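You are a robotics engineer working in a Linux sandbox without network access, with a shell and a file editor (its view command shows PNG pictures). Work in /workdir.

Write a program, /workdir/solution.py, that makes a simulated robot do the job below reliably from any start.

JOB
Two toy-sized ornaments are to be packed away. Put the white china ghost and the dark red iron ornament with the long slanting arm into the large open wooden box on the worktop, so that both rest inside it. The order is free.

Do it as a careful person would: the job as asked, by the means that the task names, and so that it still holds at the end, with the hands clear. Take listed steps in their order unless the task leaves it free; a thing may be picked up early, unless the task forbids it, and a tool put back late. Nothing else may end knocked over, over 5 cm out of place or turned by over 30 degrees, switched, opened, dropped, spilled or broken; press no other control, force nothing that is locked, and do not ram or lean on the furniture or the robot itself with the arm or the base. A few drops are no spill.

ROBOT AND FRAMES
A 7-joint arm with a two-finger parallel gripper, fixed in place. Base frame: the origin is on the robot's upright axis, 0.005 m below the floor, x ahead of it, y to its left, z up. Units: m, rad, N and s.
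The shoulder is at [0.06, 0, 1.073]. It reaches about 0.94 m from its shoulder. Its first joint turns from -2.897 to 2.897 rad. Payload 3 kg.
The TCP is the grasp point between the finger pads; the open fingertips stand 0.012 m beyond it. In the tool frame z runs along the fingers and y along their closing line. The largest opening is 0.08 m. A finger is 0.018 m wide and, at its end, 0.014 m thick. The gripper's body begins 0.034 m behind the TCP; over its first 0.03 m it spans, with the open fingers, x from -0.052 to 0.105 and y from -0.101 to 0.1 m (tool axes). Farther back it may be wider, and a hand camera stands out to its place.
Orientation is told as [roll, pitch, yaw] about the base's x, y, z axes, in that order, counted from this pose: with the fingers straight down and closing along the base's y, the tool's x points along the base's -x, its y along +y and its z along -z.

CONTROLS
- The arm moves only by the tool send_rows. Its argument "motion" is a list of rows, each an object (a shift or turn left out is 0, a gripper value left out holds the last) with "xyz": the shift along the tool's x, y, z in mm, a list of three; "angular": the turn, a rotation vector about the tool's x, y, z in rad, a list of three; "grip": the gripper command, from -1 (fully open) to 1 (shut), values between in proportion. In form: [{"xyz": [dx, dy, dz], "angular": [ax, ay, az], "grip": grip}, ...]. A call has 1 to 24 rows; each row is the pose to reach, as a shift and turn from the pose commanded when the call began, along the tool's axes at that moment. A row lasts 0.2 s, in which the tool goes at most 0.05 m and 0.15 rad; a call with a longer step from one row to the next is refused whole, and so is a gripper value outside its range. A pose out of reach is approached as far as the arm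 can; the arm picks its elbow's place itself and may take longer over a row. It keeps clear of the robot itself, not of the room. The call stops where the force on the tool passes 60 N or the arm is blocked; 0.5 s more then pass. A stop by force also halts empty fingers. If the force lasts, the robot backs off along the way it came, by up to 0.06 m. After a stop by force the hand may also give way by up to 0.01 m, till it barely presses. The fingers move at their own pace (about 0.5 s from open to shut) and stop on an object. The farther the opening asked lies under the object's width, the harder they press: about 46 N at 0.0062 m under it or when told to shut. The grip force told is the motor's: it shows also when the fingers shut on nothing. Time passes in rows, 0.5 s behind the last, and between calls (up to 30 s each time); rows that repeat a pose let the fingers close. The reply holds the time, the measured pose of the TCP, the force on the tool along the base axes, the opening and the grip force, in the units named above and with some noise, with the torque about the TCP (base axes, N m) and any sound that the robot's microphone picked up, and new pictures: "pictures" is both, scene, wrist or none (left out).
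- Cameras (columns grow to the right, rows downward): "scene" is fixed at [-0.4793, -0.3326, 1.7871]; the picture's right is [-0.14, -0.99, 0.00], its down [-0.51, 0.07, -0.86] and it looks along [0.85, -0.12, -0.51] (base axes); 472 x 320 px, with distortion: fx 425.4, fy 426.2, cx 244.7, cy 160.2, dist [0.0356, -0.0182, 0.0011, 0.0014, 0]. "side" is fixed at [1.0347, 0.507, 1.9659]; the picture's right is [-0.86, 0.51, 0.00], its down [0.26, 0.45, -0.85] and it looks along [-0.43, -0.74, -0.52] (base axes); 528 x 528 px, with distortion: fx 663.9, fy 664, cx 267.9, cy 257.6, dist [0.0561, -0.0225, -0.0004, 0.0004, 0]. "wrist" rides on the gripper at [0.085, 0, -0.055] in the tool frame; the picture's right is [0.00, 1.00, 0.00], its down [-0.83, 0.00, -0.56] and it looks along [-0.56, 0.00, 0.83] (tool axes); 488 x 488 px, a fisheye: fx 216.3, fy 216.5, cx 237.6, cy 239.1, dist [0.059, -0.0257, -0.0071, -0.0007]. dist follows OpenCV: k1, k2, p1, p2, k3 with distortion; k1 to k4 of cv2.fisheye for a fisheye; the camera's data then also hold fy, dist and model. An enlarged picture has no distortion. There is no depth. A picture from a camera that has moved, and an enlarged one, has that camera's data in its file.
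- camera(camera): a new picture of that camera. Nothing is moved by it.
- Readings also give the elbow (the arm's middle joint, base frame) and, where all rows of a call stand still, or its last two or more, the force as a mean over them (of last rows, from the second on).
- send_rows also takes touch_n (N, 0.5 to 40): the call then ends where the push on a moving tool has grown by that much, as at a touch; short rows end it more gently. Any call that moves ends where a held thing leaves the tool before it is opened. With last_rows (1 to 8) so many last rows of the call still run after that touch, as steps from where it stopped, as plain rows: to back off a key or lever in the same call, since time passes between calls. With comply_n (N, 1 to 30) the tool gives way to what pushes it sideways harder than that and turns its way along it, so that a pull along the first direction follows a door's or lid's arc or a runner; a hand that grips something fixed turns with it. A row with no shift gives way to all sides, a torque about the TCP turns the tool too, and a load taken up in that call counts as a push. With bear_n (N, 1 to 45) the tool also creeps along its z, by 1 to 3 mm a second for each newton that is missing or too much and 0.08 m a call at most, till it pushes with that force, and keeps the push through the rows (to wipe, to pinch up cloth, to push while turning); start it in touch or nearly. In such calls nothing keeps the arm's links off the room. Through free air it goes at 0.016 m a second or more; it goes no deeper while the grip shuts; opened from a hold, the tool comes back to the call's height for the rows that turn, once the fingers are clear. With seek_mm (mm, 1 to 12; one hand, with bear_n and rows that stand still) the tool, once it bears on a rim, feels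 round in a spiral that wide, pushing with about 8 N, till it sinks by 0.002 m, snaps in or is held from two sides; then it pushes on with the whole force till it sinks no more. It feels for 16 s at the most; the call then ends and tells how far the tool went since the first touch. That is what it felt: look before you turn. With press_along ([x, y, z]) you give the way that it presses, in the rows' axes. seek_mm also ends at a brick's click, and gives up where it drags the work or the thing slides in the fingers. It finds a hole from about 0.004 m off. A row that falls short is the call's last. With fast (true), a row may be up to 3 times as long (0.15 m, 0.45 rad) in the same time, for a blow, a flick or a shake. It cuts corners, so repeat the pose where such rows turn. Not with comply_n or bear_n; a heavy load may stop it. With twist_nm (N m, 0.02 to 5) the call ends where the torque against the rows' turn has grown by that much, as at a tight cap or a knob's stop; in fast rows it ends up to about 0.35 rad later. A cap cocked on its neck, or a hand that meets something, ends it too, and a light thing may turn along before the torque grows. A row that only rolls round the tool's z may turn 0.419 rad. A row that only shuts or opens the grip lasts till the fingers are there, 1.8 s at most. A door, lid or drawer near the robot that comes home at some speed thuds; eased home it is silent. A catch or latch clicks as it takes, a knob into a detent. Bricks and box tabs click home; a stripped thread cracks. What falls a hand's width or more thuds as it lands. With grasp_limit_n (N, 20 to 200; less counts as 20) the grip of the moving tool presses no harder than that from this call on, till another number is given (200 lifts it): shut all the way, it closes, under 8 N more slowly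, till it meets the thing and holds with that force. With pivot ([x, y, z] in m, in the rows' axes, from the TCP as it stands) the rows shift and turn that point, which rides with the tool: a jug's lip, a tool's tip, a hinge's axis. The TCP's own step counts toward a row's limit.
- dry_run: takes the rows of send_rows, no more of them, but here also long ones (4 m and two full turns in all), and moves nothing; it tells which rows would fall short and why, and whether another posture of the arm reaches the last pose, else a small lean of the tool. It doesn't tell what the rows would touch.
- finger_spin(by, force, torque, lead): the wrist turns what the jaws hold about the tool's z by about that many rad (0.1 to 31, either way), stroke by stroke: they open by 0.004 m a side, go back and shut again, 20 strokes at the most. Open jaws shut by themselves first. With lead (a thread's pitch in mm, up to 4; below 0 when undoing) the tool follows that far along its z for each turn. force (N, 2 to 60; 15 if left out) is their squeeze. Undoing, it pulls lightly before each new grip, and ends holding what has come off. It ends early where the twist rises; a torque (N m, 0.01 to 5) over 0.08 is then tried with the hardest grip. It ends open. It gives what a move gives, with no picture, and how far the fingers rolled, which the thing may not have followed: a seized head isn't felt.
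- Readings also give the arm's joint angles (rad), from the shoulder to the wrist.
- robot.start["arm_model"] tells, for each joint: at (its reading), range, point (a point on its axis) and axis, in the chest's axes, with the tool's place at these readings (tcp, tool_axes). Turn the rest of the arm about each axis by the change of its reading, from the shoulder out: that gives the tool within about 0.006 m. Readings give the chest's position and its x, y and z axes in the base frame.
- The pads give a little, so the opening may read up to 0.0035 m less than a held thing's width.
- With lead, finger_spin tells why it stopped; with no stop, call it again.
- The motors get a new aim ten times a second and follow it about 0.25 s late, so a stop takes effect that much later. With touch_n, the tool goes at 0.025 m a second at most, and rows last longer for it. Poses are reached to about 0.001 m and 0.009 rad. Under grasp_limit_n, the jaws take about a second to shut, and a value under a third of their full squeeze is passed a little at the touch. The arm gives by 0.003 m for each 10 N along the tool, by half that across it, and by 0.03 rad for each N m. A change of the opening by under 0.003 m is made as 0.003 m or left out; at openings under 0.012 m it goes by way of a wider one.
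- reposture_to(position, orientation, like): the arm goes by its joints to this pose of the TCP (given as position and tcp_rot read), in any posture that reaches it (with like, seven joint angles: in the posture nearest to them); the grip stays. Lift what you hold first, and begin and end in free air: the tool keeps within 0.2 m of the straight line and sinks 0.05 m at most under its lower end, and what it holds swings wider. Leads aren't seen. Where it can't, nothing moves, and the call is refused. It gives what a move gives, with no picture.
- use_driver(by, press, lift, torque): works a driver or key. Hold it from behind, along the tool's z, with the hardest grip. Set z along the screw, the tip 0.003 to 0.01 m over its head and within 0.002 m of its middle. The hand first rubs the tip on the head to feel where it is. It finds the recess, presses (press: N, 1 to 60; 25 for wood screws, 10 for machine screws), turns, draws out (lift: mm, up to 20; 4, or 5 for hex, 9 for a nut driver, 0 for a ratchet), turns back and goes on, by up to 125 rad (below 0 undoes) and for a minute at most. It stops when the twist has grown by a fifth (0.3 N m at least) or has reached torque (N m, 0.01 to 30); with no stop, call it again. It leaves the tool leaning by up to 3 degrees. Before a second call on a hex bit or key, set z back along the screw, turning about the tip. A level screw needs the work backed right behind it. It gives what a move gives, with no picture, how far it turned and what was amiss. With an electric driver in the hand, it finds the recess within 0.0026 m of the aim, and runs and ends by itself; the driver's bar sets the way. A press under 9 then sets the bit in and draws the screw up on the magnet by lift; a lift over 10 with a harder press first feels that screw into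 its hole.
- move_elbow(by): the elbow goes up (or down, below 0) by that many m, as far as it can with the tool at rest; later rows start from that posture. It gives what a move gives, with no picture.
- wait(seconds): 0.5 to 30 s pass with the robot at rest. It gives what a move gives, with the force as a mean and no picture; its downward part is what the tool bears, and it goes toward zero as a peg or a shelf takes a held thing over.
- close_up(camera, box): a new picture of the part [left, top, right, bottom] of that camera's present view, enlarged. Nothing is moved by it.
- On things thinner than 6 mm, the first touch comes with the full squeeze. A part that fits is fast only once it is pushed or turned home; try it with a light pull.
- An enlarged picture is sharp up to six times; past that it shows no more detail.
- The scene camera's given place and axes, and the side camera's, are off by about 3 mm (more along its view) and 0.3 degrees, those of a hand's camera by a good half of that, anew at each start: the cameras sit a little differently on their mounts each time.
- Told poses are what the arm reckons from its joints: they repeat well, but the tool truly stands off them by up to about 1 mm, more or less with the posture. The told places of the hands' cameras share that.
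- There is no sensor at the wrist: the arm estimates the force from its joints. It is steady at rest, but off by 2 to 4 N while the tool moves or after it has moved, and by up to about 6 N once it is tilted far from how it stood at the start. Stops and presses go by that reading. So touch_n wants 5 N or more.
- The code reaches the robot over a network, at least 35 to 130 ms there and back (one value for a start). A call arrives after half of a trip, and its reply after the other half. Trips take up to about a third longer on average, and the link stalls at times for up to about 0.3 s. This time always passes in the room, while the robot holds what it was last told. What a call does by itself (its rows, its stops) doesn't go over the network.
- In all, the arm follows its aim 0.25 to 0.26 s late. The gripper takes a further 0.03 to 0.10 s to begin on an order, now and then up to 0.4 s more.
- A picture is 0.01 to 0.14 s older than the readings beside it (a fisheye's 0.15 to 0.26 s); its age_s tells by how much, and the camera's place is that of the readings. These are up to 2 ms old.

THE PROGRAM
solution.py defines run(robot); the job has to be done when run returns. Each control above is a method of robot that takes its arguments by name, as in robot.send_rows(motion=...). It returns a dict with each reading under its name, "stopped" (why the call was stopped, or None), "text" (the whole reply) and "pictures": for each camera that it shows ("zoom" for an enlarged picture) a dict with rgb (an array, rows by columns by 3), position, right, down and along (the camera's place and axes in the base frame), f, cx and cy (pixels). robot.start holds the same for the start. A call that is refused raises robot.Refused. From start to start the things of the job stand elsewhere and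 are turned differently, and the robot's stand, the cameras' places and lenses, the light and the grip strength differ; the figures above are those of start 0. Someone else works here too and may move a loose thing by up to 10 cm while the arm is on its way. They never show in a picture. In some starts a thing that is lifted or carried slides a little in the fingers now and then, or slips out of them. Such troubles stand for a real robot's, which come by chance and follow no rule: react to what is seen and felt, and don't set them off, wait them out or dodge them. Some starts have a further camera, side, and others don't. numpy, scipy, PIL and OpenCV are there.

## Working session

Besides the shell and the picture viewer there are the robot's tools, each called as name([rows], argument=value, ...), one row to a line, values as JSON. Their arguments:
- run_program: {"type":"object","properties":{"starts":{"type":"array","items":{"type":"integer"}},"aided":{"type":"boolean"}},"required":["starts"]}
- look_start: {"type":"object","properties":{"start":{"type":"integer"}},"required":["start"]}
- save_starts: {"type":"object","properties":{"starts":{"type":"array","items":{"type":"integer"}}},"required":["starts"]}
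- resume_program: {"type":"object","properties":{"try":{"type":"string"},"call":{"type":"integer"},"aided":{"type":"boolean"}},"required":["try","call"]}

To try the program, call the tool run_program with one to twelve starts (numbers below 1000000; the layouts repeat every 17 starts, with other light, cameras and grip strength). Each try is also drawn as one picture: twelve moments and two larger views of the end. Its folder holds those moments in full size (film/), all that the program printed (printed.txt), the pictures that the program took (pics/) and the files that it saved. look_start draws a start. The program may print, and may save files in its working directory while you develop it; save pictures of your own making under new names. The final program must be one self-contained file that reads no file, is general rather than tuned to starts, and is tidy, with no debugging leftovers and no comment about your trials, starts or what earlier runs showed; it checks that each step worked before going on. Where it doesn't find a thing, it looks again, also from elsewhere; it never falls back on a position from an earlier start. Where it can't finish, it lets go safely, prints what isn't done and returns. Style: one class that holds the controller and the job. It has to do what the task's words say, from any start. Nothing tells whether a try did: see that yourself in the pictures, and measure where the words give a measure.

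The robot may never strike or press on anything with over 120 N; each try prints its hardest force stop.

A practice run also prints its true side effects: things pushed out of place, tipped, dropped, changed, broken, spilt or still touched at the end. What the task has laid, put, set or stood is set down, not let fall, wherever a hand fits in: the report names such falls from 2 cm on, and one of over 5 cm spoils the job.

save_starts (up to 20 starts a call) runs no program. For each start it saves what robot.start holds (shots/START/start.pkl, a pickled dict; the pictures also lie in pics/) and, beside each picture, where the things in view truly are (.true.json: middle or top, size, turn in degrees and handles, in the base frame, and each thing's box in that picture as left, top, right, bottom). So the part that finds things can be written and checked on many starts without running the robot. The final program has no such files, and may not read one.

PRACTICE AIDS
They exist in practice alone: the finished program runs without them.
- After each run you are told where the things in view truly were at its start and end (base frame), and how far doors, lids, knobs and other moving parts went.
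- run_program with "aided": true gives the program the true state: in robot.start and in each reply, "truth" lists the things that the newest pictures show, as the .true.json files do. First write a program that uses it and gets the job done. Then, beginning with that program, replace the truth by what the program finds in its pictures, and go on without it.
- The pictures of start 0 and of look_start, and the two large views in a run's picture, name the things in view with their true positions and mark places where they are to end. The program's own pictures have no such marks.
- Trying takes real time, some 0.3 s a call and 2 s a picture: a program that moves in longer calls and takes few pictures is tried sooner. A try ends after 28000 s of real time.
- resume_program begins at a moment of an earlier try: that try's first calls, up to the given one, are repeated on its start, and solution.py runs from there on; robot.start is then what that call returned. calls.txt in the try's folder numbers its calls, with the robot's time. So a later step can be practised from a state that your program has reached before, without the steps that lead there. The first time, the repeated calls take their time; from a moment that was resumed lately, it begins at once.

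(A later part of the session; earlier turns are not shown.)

View /workdir/viz/a.png

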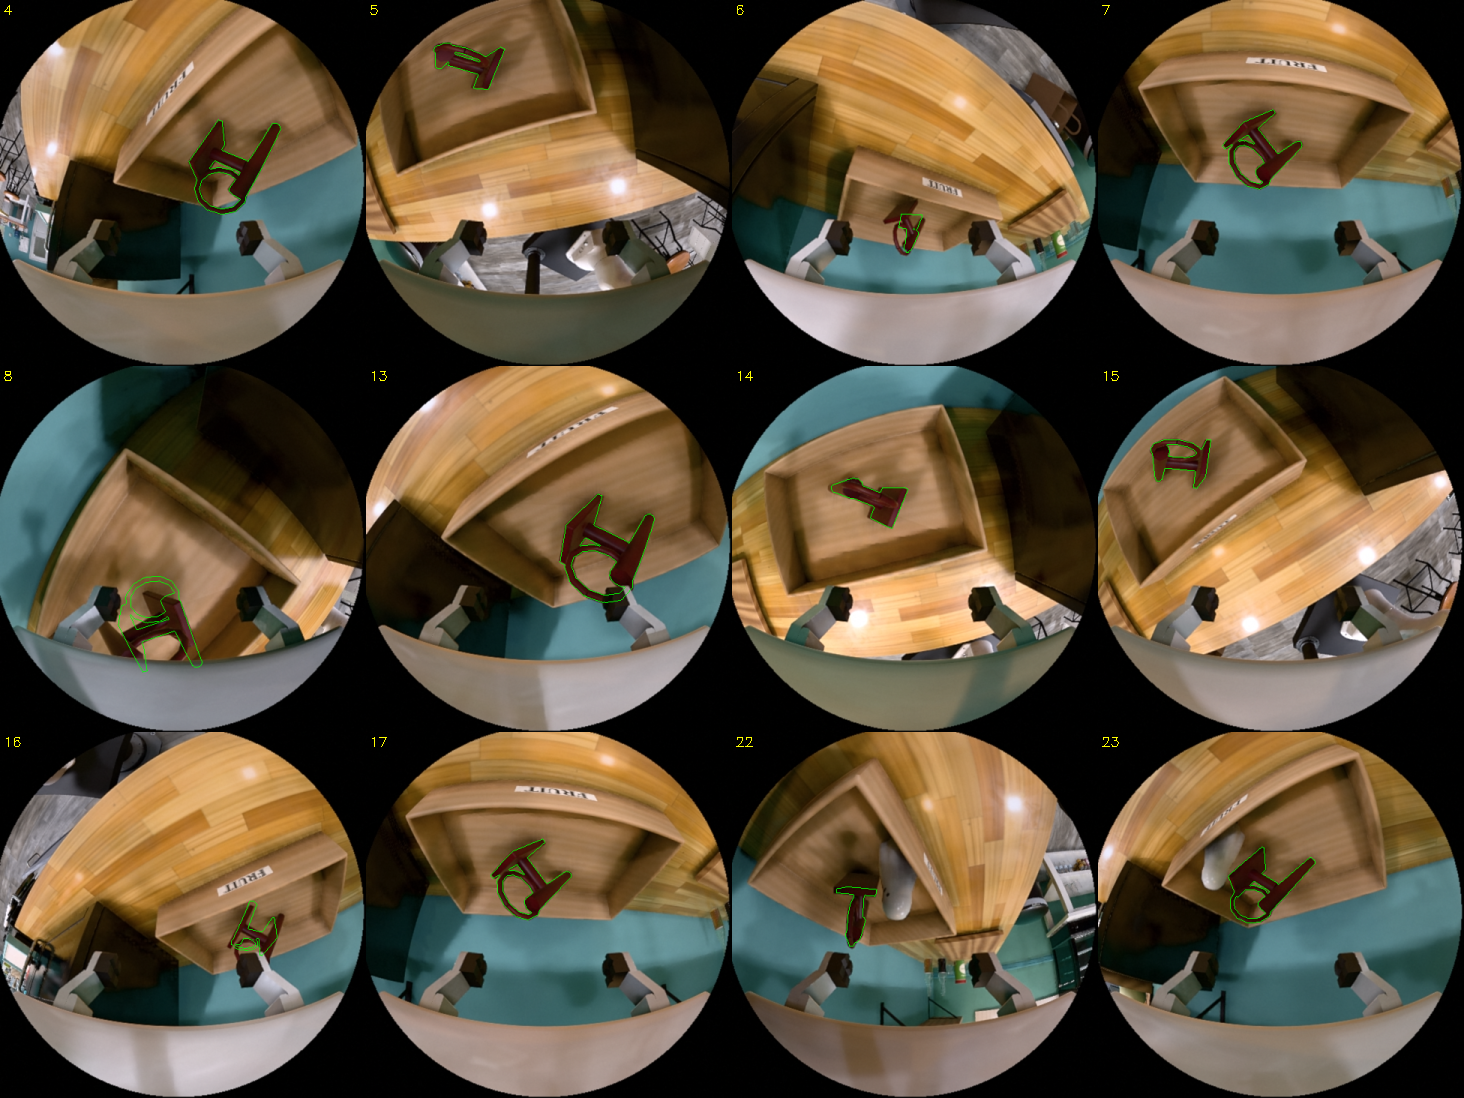

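```bash
cd /workdir/dev && ls -la && wc -l core.py && sed -n 1,420p core.py
```

```text
total 3416
drwxr-xr-x 2 agent agent    4096 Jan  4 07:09 .
drwxr-xr-x 8 agent agent    4096 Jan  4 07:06 ..
-rw-r--r-- 1 agent agent     939 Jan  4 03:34 an1.py
-rw-r--r-- 1 agent agent    1688 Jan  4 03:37 armviz.py
-rw-r--r-- 1 agent agent     183 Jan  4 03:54 build.sh
-rw-r--r-- 1 agent agent 2937929 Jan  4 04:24 colours.pkl
-rw-r--r-- 1 agent agent   78729 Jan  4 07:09 core.py
-rw-r--r-- 1 agent agent   58299 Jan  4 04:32 core_v1.py
-rw-r--r-- 1 agent agent   65859 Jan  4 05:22 core_v2.py
-rw-r--r-- 1 agent agent   71990 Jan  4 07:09 core_v3.py
-rw-r--r-- 1 agent agent    2315 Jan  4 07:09 data.py
-rw-r--r-- 1 agent agent    5300 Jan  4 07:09 debug_tail.py
-rw-r--r-- 1 agent agent     296 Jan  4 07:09 ed.py
-rw-r--r-- 1 agent agent    2398 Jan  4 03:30 fitobj.py
-rw-r--r-- 1 agent agent    1393 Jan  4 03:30 fitroom.py
-rw-r--r-- 1 agent agent    1967 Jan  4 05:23 g.txt
-rw-r--r-- 1 agent agent    1760 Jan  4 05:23 i.txt
-rw-r--r-- 1 agent agent     755 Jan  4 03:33 kin.py
-rw-r--r-- 1 agent agent     290 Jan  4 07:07 lg.sh
-rw-r--r-- 1 agent agent    1200 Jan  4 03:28 lib.py
-rw-r--r-- 1 agent agent    4014 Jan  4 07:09 mock.py
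-rw-r--r-- 1 agent agent    1901 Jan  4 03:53 o1.txt
-rw-r--r-- 1 agent agent    1709 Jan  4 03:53 o2.txt
-rw-r--r-- 1 agent agent   35928 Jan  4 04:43 o_ghost.pkl
-rw-r--r-- 1 agent agent   39473 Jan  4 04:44 o_iron.pkl
-rw-r--r-- 1 agent agent    6200 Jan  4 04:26 r_ghost.npy
-rw-r--r-- 1 agent agent    9104 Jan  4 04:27 r_iron.npy
-rw-r--r-- 1 agent agent     692 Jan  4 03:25 room0.py
-rw-r--r-- 1 agent agent    2337 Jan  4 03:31 scan.py
-rw-r--r-- 1 agent agent    1021 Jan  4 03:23 show.py
-rw-r--r-- 1 agent agent     889 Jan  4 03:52 t1.py
-rw-r--r-- 1 agent agent    1048 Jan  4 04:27 t10.py
-rw-r--r-- 1 agent agent    1136 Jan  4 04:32 t11.py
-rw-r--r-- 1 agent agent     838 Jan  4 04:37 t12.py
-rw-r--r-- 1 agent agent    1203 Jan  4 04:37 t13.py
-rw-r--r-- 1 agent agent    1327 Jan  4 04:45 t14.py
-rw-r--r-- 1 agent agent     425 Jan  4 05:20 t15.py
-rw-r--r-- 1 agent agent     415 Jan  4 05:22 t16.py
-rw-r--r-- 1 agent agent     515 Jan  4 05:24 t17.py
-rw-r--r-- 1 agent agent     741 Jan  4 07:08 t18.py
-rw-r--r-- 1 agent agent     669 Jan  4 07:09 t19.py
-rw-r--r-- 1 agent agent     670 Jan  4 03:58 t2.py
-rw-r--r-- 1 agent agent     559 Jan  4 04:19 t3.py
-rw-r--r-- 1 agent agent     786 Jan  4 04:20 t4.py
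-rw-r--r-- 1 agent agent     391 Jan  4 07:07 t5.py
-rw-r--r-- 1 agent agent    1009 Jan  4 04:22 t6.py
-rw-r--r-- 1 agent agent     733 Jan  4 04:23 t7.py
-rw-r--r-- 1 agent agent    1857 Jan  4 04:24 t8.py
-rw-r--r-- 1 agent agent    3275 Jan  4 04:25 t9.py
-rw-r--r-- 1 agent agent     405 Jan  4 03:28 z1.py
1372 core.py
"""Pack the china ghost and the iron ornament into the open wooden box.

Shape models of the furniture, the box and the two ornaments are fitted to the
pictures. Grasps, set-downs and the ways between them are then chosen with a
sphere model of the arm, and every step is checked by sight or by feel.
"""
import itertools

import cv2
import numpy as np
from scipy.ndimage import gaussian_filter
from scipy.spatial import ConvexHull
from scipy.spatial.transform import Rotation


class Packer:
    """Perception, planning, arm control and the job. Poses are 4x4 matrices in the base frame."""

    # Blocks are (x0, x1, y0, y1, z0, z1). The kitchen's frame lies on the worktop at the
    # microwave's front left corner, with x towards the wall; its pose is found in the pictures.
    WORKTOP_HEIGHT = 0.91  # a standard kitchen's; only seeds the search
    WORKTOP = (-0.155, 0.47, -0.565, 1.7, -0.04, 0.0)
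    MICROWAVE = (0.0, 0.38, -0.515, 0.0, 0.0, 0.3)
    SHELF = (0.175, 0.47, -0.16, 1.7, 0.505, 0.545)
    FURNITURE = (WORKTOP, MICROWAVE, SHELF)
    KEEP_OUT = (
        (-1.5, 0.47, -1.5, 2.0, -1.0, 0.0),        # all under the worktop's level
        (0.47, 1.0, -1.5, 2.0, -1.0, 2.0),         # wall
        (0.175, 0.47, -0.16, 1.7, 0.545, 1.5),     # what stands on the shelf
        (0.15, 0.47, -1.5, -0.16, 0.52, 1.5),      # wine rack
        (0.07, 0.2, 0.12, 0.36, 0.56, 1.5),        # hanging plant
        (0.23, 0.47, -0.08, -0.04, 0.42, 0.505),   # shelf brackets
        (0.35, 0.47, -0.08, -0.04, 0.31, 0.42),
        (0.23, 0.47, 0.78, 0.83, 0.42, 0.505),
        (0.35, 0.47, 0.78, 0.83, 0.31, 0.42),
        (-0.05, 0.0, -0.4, -0.35, 0.04, 0.27),     # microwave's handle
        (0.13, 0.265, -0.415, -0.28, 0.3, 0.445),  # skull
        (-0.155, 0.47, 0.85, 1.7, 0.0, 0.03),      # cutting board
    )
    # Where an ornament may be while it is not seen: on the microwave, and on the worktop or the box.
    HAUNTS = ((*MICROWAVE[:5], 0.44), (*WORKTOP[:5], 0.19))
    STAND = (
        (-0.03, 0.15, -0.09, 0.09, 0.0, 1.13),     # the arm's foot and shoulder
        (-0.195, -0.135, 0.138, 0.198, 0.0, 1.5),  # mast
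        (-0.2, -0.08, 0.1, 0.29, 1.5, 1.6),        # mast head
    )
    BOX, BOX_WALL = (-0.21, 0.21, -0.15, 0.15, 0.0, 0.09), 0.01
    TRAY, TRAY_WALL = (-0.08, 0.08, -0.1, 0.1, 0.0, 0.03), 0.006
    TRAY_SEAT = (0.105, -0.12, 0.3)  # on the microwave; only seeds the search

    # Spheres (x, y, z, radius) round the upper arm, the elbow, the forearm and the wrist, by link.
    LINKS = {
        2: [(0.0, 0.0, -0.08, 0.065), (0.02, 0.02, -0.03, 0.065)],
        3: [(0.0, -0.055, 0.0, 0.062), (0.0, 0.055, 0.0, 0.062), (-0.05, 0.0, 0.04, 0.06)],
        4: [(0.0, 0.0, -0.29, 0.06), (0.0, 0.01, -0.23, 0.06), (0.0, 0.05, -0.18, 0.045),
            (0.0, 0.075, -0.125, 0.042), (0.0, 0.08, -0.065, 0.045), (0.0, 0.075, 0.0, 0.057),
            (0.0, 0.005, 0.0, 0.06)],
    }
    FINGERS_DOWN = np.diag([-1.0, 1.0, -1.0])
    CAMERA = np.array([0.085, 0.0, -0.055])
    SIGHT_LINE = np.array([-0.44, 0.0, 0.898])  # from the hand's camera, passing clear of the fingers
    MAX_OPENING = 0.08
    EMPTY = 0.005
    ROW_TIME = 0.2

    STANDOFF, LIFT, HOVER = 0.09, 0.045, 0.11
    GRIPS = ((0.08, 0.003, 0.0), (0.018, 0.003, 1.5), (0.012, -0.004, 4.0))  # spare opening, depth, cost
    ROOMY, TOO_TIGHT, UNFIT = 0.035, 0.004, 100.0
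    GOOD_EDGES, ENOUGH_IN_SIGHT, FAIR_MATCH, SURE_MATCH = 0.25, 0.6, 0.55, 0.8
    CLOSE = 0.17  # within this distance the hand's camera sees only part of a thing
    NEAR, CLEAR, FAR = 0.3, 0.42, 0.65  # up to these it tells a thing's height, its pose, its place
    SHADES = (60, 30, 20)  # histogram bins of redness, blueness and lightness
    MAX_STEPS = 24

    def __init__(self, robot):
        self.robot = robot
        self.state = robot.start
        self.random = np.random.default_rng(0)
        self.build_arm(robot.start["arm_model"], robot.start["chest position"])
        self.shapes = {"iron": self.iron_shape(), "ghost": self.ghost_shape()}
        for shape in self.shapes.values():
            shape["corners"] = np.concatenate(shape["parts"])
            shape["rests"] = self.resting_poses(shape)
        self.kitchen = self.tray = self.box = None
        self.things = dict.fromkeys(self.shapes)  # each thing's last known pose
        self.sightings = {}                       # for the things whose pose is certain, the view that showed it
        self.setbacks = dict.fromkeys(self.shapes, 0)
        self.sought, self.opening = "iron", self.MAX_OPENING
        self.held = self.hold = self.origin = self.origin_joints = None
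        self.looked, self.blocked = [], []        # earlier viewpoints, and tool poses that could not be reached

    # ------------------------------------------------------------------ geometry

    @staticmethod
    def pose(position=(0.0, 0.0, 0.0), turn=np.eye(3)):
        position, turn = np.asarray(position, float), np.asarray(turn, float)
        poses = np.zeros(np.broadcast_shapes(position.shape[:-1], turn.shape[:-2]) + (4, 4))
        poses[..., :3, :3], poses[..., :3, 3], poses[..., 3, 3] = turn, position, 1.0
        return poses

    @staticmethod
    def turn(vectors):
        vectors = np.asarray(vectors, float)
        return Rotation.from_rotvec(vectors.reshape(-1, 3)).as_matrix().reshape(vectors.shape + (3,))

    @classmethod
    def level_pose(cls, values):
        """Poses from rows of (x, y, z, yaw)."""
        values = np.asarray(values, float)
        return cls.pose(values[..., :3], cls.turn(values[..., 3:] * [0, 0, 1]))

    @staticmethod
    def carry(poses, points):
        """Points given in the frames of these poses, in the frame that holds the poses."""
        return np.asarray(points) @ np.swapaxes(poses[..., :3, :3], -1, -2) + poses[..., None, :3, 3]

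    @staticmethod
    def shift(first, second):
        """How far poses are apart, a turn counting at 0.1 m from the axis."""
        change = first - second
        return np.linalg.norm(change[..., :3, 3], axis=-1) + 0.07 * np.linalg.norm(change[..., :3, :3], axis=(-2, -1))

    @staticmethod
    def unit(vectors):
        return vectors / (np.linalg.norm(vectors, axis=-1, keepdims=True) + 1e-12)

    @staticmethod
    def grid(*axes):
        return np.stack(np.meshgrid(*axes, indexing="ij"), -1).reshape(-1, len(axes)).astype(float)

    @staticmethod
    def hollow(block, wall):
        """The floor and the four walls of an open box."""
        x0, x1, y0, y1, z0, z1 = block
        return [(x0, x1, y0, y1, z0, z0 + wall),
                (x0, x0 + wall, y0, y1, z0, z1), (x1 - wall, x1, y0, y1, z0, z1),
                (x0, x1, y0, y0 + wall, z0, z1), (x0, x1, y1 - wall, y1, z0, z1)]

    @classmethod
    def edges(cls, block, spacing):
        """Points along the edges of a block, each followed by its edge's direction."""
        rows = []
        for a, b in itertools.combinations(cls.grid(block[0:2], block[2:4], block[4:6]), 2):
            if np.count_nonzero(a != b) == 1:
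                count = max(2, round(np.linalg.norm(b - a) / spacing))
                rows += [np.r_[a + (b - a) * (i + 0.5) / count, cls.unit(b - a)] for i in range(count)]
        return np.array(rows)

    @classmethod
    def climb(cls, score, values, steps, halvings):
        """Pattern search for the values with the highest score; score takes rows of values."""
        values, steps = np.array(values, float), np.array(steps, float)
        pattern = cls.grid(*[(0, -1, 1) if step else (0,) for step in steps])
        if np.count_nonzero(steps) > 4:
            pattern = pattern[np.count_nonzero(pattern, axis=1) <= 2]
        for _ in range(8 * halvings):
            trials = values + pattern * steps
            scores = score(trials)
            best = int(np.argmax(scores))
            values = trials[best]
            if best == 0:
                steps, halvings = steps / 2, halvings - 1
                if not halvings:
                    break
        return values, scores[best]

    @classmethod
    def hidden(cls, eye, points, solids, slack=0.008):
        """Whether the line of sight from the eye to each point passes through a solid."""
        blocked = np.zeros(np.broadcast_shapes(np.shape(eye), points.shape)[:-1], bool)
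        for frame, blocks in solids:
            start = (eye - frame[:3, 3]) @ frame[:3, :3]
            ray = (points - eye) @ frame[:3, :3] + 1e-9
            reach = 1 - slack / np.linalg.norm(ray, axis=-1)
            for block in np.asarray(blocks):
                low, high = (block[0:6:2] - start) / ray, (block[1:6:2] - start) / ray
                enter, leave = np.minimum(low, high).max(-1), np.maximum(low, high).min(-1)
                blocked |= (enter < leave) & (leave > 0) & (enter < reach)
        return blocked

    @staticmethod
    def gaps_to_solids(points, solids):
        """Each point's distance from the nearest solid, below zero inside of one."""
        gaps = np.full(points.shape[:-1], 1.0, np.float32)
        for frame, blocks in solids:
            local = np.moveaxis((points - frame[:3, 3]) @ frame[:3, :3], -1, 0).astype(np.float32, order="C")
            for block in blocks:
                x, y, z = (np.maximum(block[2 * i] - local[i], local[i] - block[2 * i + 1]) for i in range(3))
                outside = np.sqrt(np.maximum(x, 0) ** 2 + np.maximum(y, 0) ** 2 + np.maximum(z, 0) ** 2)
                gaps = np.minimum(gaps, outside + np.minimum(np.maximum(np.maximum(x, y), z), 0))
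        return gaps

    def solids(self):
        """The furniture, the tray and the box, each as its pose and its blocks."""
        return [(self.kitchen, self.FURNITURE), (self.tray, self.hollow(self.TRAY, self.TRAY_WALL)),
                (self.box, self.hollow(self.BOX, self.BOX_WALL))]

    def tool(self):
        turn = Rotation.from_euler("xyz", self.state["tcp_rot"]).as_matrix() @ self.FINGERS_DOWN
        return self.pose(self.state["position"], turn)

    # ------------------------------------------------------------------ pictures

    @staticmethod
    def project(view, points):
        offset = points - view["position"]
        x, y, z = offset @ view["right"], offset @ view["down"], offset @ view["along"]
        k = view.get("dist", np.zeros(5))
        if view.get("model") == "fisheye":
            radius = np.hypot(x, y) + 1e-9
            angle = np.minimum(np.arctan2(radius, z), 1.5)
            a2 = angle * angle
            scale = angle * (1 + a2 * (k[0] + a2 * (k[1] + a2 * (k[2] + a2 * k[3])))) / radius
            x, y = x * scale, y * scale
        else:
            x, y = x / np.maximum(z, 1e-3), y / np.maximum(z, 1e-3)
            r2 = np.minimum(x * x + y * y, 2.0)
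            scale = 1 + r2 * (k[0] + r2 * k[1])
            x, y = (x * scale + 2 * k[2] * x * y + k[3] * (r2 + 2 * x * x),
                    y * scale + 2 * k[3] * x * y + k[2] * (r2 + 2 * y * y))
        return np.stack([view["f"] * x + view["cx"], view.get("fy", view["f"]) * y + view["cy"]], -1)

    @staticmethod
    def sample(layer, pixels):
        """The layer's values at these pixels, zero outside of the picture."""
        flat = pixels.reshape(-1, 2).astype(np.float32)
        rows = np.resize(flat, (len(flat) // 1024 + 1, 1024, 2))
        values = cv2.remap(layer, np.clip(rows, -9, 9999), None, cv2.INTER_LINEAR)
        return values.reshape((-1,) + layer.shape[2:])[:len(flat)].reshape(pixels.shape[:-1] + layer.shape[2:])

    def fisheye_rays(self, view):
        height, width = view["rgb"].shape[:2]
        row, column = np.mgrid[:height, :width]
        x, y = (column - view["cx"]) / view["f"], (row - view["cy"]) / view["fy"]
        radius = np.hypot(x, y) + 1e-9
        angles, k = np.linspace(0, 1.3, 200), view["dist"]
        angle = np.interp(radius, angles * np.polyval(np.r_[k[::-1], 1], angles ** 2), angles)
        local = np.stack([x * np.sin(angle) / radius, y * np.sin(angle) / radius, np.cos(angle)], -1)
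        return local @ np.array([view["right"], view["down"], view["along"]]), radius

    def prepare(self, picture):
        """A picture with the mask of its usable pixels and its layers of edge and colour evidence."""
        view = dict(picture)
        colour = cv2.GaussianBlur(view["rgb"].astype(np.float32), (0, 0), 0.8)
        usable = np.ones(colour.shape[:2], bool)
        if view.get("model") == "fisheye":
            view["rays"], radius = self.fisheye_rays(view)
            gap = self.state["width"] / 2
            hand = [(-0.03, 0.024, -0.11, 0.11, -0.1, -0.033)]
            for side in (-1, 1):
                hand += [(-0.011, 0.011, *sorted((side * (gap - 0.002), side * (gap + 0.016))), -0.015, 0.014),
                         (-0.013, 0.013, *sorted((side * gap, side * (gap + 0.029))), -0.04, -0.009)]
            usable = (radius < 1.1) & ~self.hidden(view["position"], view["position"] + view["rays"],
                                                   [(self.tool(), hand)])
        view["usable"] = usable
        red, green, blue = np.moveaxis(colour, -1, 0)
        soft = lambda value, scale: np.clip(value / scale, -1, 1)
        view["wood"] = usable * np.minimum.reduce([soft(red - 1.4 * blue, 20), soft(red - 0.95 * green, 10),
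                                                   soft(red - 80, 20)])
        view["wall"] = usable * soft(green - 1.15 * red - 5, 10)
        view["dark"] = usable * soft(85 - colour.max(-1), 25)
        redness, blueness = np.log((red + 6) / (green + 6)), np.log((blue + 6) / (green + 6))
        light = np.log(colour.max(-1) + 6)
        view["iron"] = usable * np.minimum(soft(redness - np.minimum(0.6, 0.22 - 0.8 * blueness), 0.15),
                                           soft(light - 3.1, 0.4))
        view["ghost"] = usable * np.minimum.reduce([soft(0.55 + blueness - redness, 0.15), soft(redness + 0.2, 0.08),
                                                    soft(0.35 - redness, 0.08), soft(light - 4.1, 0.4)])
        bins = 20 * (redness + 1), 10 * (blueness + 2), 5 * (light - 2)
        view["shades"] = np.ravel_multi_index([axis.astype(int) for axis in bins], self.SHADES, mode="clip")

        tone = np.log(colour + 20)
        dx, dy = cv2.Sobel(tone, cv2.CV_32F, 1, 0) / 8, cv2.Sobel(tone, cv2.CV_32F, 0, 1) / 8
        edge = np.stack([(dx * dx - dy * dy).sum(-1), (2 * dx * dy).sum(-1)], -1)
        energy = (dx * dx + dy * dy).sum(-1, keepdims=True)
        edge *= np.sqrt(energy) / (np.sqrt(energy) + 0.04) / (energy + 1e-9)
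        edge *= cv2.erode(usable.astype(np.uint8), np.ones((5, 5), np.uint8))[..., None]
        view["edges"] = [cv2.GaussianBlur(edge, (0, 0), sigma) * sigma ** 0.5 for sigma in (0.7, 2.5)]
        return view

    def edge_support(self, view, poses, wire, coarse):
        """For each pose and each point of a wire model: how well the picture has that edge there."""
        pixels = self.project(view, self.carry(poses, wire[:, :3]))
        along = self.unit(self.project(view, self.carry(poses, wire[:, :3] + 0.005 * wire[:, 3:])) - pixels)
        edge = self.sample(view["edges"][coarse], pixels)
        x, y = along[..., 0], along[..., 1]
        return edge[..., 0] * (y * y - x * x) - edge[..., 1] * 2 * x * y

    def in_sight(self, view, points, solids):
        usable = self.sample(view["usable"].astype(np.float32), self.project(view, points)) > 0.99
        return usable & ~self.hidden(view["position"], points, solids)

    def fit_wire(self, views, frame, wire, blocks, others, lift):
        """Refine a level pose by the edges in sight; gives it with its mean edge support."""
        for coarse, step in ((1, 0.012), (0, 0.003)):
            solids = others + [(frame, blocks)]
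            seen = [wire[self.in_sight(view, self.carry(frame, wire[:, :3]), solids)] for view in views]

            def score(values):
                poses = frame @ self.level_pose(values)
                return sum(self.edge_support(view, poses, part, coarse).sum(-1) for view, part in zip(views, seen))

            values, total = self.climb(score, np.zeros(4), (step, step, lift * step, 2 * step), 3)
            frame = frame @ self.level_pose(values)
        return frame, total / max(sum(map(len, seen)), len(wire) / 4)

    # ------------------------------------------------------------------ finding the kitchen and the box

    def guess_kitchen(self, views):
        """Likely poses of the kitchen, by where wood, wall and the black microwave show."""
        probes = [
            ("wood", 1.0, np.r_[self.grid(np.arange(-0.12, 0.45, 0.11), np.arange(0.05, 1.1, 0.15), 0),
                                self.grid((-0.12, -0.05), np.arange(-0.5, 0, 0.1), 0)]),
            ("wood", -0.7, self.grid((-0.21, -0.28), np.arange(-0.5, 1.1, 0.1), 0)),
            ("wall", 0.7, self.grid(0.47, np.arange(0.1, 1.1, 0.12), (0.06, 0.25))),
            ("dark", 1.0, self.grid((0.04, 0.2, 0.34), np.arange(-0.46, 0, 0.14), (0.04, 0.25))),
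        ]

        def score(values):
            poses = np.linalg.inv(self.level_pose(values))
            return sum(weight * self.sample(view[layer], self.project(view, self.carry(poses, points))).mean(-1)
                       for view in views for layer, weight, points in probes)

        stands = self.grid(np.arange(-0.85, -0.2, 0.07), np.arange(-0.6, 1.1, 0.07), -self.WORKTOP_HEIGHT,
                           np.radians(np.arange(0, 360, 8)))
        best = stands[np.argsort(-score(stands))[:4]]
        return [np.linalg.inv(self.level_pose(self.climb(score, values, (0.03, 0.03, 0, 0.06), 3)[0]))
                for values in best]

    def fit_kitchen(self, views, guesses):
        microwave = (*self.MICROWAVE[:4], 0.012, 0.297)
        wire = np.concatenate([self.edges(self.WORKTOP, 0.04), self.edges(self.SHELF, 0.06),
                               self.edges(microwave, 0.015), self.edges(self.TRAY, 0.02) + (*self.TRAY_SEAT, 0, 0, 0)])
        wire = wire[(wire[:, 1] < 1.0) & (wire[:, 2] >= 0)]
        return max((self.fit_wire(views, guess, wire, self.FURNITURE, [], 0.5) for guess in guesses),
                   key=lambda fit: fit[1])

    def guess_container(self, views, block, places):
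        """The likeliest of these places (x, y, z, yaw) in the kitchen for an open box, by the edges of its rim."""
        rim = self.edges(block, 0.03)
        rim = rim[rim[:, 2] == block[5]]
        poses = self.kitchen @ self.level_pose(places)
        scores = sum(self.edge_support(view, poses, rim, 1).mean(-1) for view in views)
        guesses = []
        for _ in range(6):
            best = np.argmax(scores)
            guesses.append(poses[best])
            scores[(np.abs(places - places[best]) < (0.2 * block[1], 0.2 * block[1], 1, 0.2)).all(-1)] = -np.inf
        return guesses

    def fit_container(self, views, block, wall, guesses):
        x0, x1, y0, y1, z0, z1 = block
        inner = self.edges((x0 + wall, x1 - wall, y0 + wall, y1 - wall, z0 + wall, z1), 0.015)
        wire, others = np.r_[self.edges(block, 0.015), inner], [(self.kitchen, self.FURNITURE)]
        return max((self.fit_wire(views, guess, wire, self.hollow(block, wall), others, 0) for guess in guesses),
                   key=lambda fit: fit[1])

    def search_box(self, views):
        """The best pose of the box anywhere on the worktop, with its edge support."""
        places = self.grid(np.arange(-0.1, 0.36, 0.015), np.arange(0.12, 1.0, 0.015), 0,
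                           np.radians(np.arange(0, 180, 5)))
        guesses = self.guess_container(views, self.BOX, places)
        return self.fit_container(views, self.BOX, self.BOX_WALL, guesses if self.box is None else [self.box] + guesses)

    # ------------------------------------------------------------------ the ornaments

    @classmethod
    def tube(cls, start, end, first_radius, last_radius, sides=12):
        """Corners of a tapered tube whose axis lies in the x-z plane."""
        across = np.array([0.0, 1.0, 0.0])
        other = np.cross(cls.unit(np.subtract(end, start)), across)
        angles = np.arange(sides) * 2 * np.pi / sides
        ring = np.outer(np.cos(angles), across) + np.outer(np.sin(angles), other)
        return np.r_[start + first_radius * ring, end + last_radius * ring]

    @classmethod
    def iron_shape(cls):
        """Plate, post, slanting arm and ring.

        A handle is (middle, axis, width, cost, limit): the fingers close across the axis, and their closing
        line may have a part of at most 1 along the limit vector, so that no fingertip meets the post or plate.
        """
        tail, tip = np.array([-0.049, 0, 0.0825]), np.array([0.111, 0, 0.0935])
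        arm = [(tail + (tip - tail) * t, 0.0148 - 0.005 * t) for t in np.linspace(0, 1, 9)]
        ring = [np.array([-0.055 + 0.035 * np.cos(a), 0, 0.0565 + 0.04 * np.sin(a)])
                for a in np.linspace(0, 2 * np.pi, 13)]
        parts = [cls.grid((-0.049, 0, 0.049), (-0.035, 0, 0.035), (0, 0.007)),
                 cls.tube((0, 0, 0.005), (0, 0, 0.072), 0.011, 0.011)]
        parts += [cls.tube(a, b, ra, rb) for (a, ra), (b, rb) in zip(arm[:-1:2], arm[2::2])]
        parts += [cls.tube(a, b, 0.004, 0.004, 6) for a, b in zip(ring, ring[1:])]
        spheres = np.r_[[(*point, radius) for point, radius in arm], [(*point, 0.006) for point in ring[4:11]],
                        cls.grid(0, 0, (0.02, 0.04, 0.06), 0.012),
                        cls.grid((-0.044, 0, 0.044), (-0.03, 0, 0.03), 0.005, 0.007)]
        axis = cls.unit(tip - tail)
        handles = [((0.006, 0, 0.086), axis, 0.027, 0.0, (0, 0, 7)),
                   ((0.022, 0, 0.0874), axis, 0.026, 0.7, (0, 0, 0)),
                   ((0.036, 0, 0.0884), axis, 0.025, 3.0, (0, 0, 0)),
                   ((-0.022, 0, 0.0844), axis, 0.028, 3.0, (0, 0, 1.5)),
                   ((-0.009, 0, 0.048), (0, 0, 1), 0.04, 1.0, (0, 4, 0))]
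        return dict(parts=parts, spheres=spheres, handles=handles, middle=np.array([0.005, 0, 0.05]),
                    radius=0.125, round=False)

    @classmethod
    def ghost_shape(cls):
        """A round head on a flaring skirt, with handles like the iron's."""
        profile = [(0, 0.036), (0.04, 0.033), (0.07, 0.0265), (0.088, 0.0215), (0.11, 0.0207),
                   (0.122, 0.015), (0.13, 0.004)]
        parts = [cls.tube((0, 0, a), (0, 0, b), ra, rb, 20) for (a, ra), (b, rb) in zip(profile, profile[1:])]
        hem = cls.tube((0, 0, 0.01), (0, 0, 0.02), 0.026, 0.026, 6)[:6]
        spheres = np.r_[[(0, 0, 0.033, 0.034), (0, 0, 0.06, 0.028), (0, 0, 0.085, 0.023), (0, 0, 0.109, 0.021)],
                        np.c_[hem, np.full(6, 0.01)]]
        handles = [((0, 0, height), (0, 0, 1), width, cost, (0, 0, 0))
                   for height, width, cost in ((0.105, 0.042, 0.8), (0.098, 0.042, 0), (0.09, 0.043, 0),
                                               (0.065, 0.055, 1.0))]
        return dict(parts=parts, spheres=spheres, handles=handles, middle=np.array([0, 0, 0.05]),
                    radius=0.09, round=True)

    @classmethod
    def resting_poses(cls, shape):
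        """The ways a shape can rest on a level surface, upright first, with its middle over the origin."""
        corners = shape["corners"] - shape["middle"]
```

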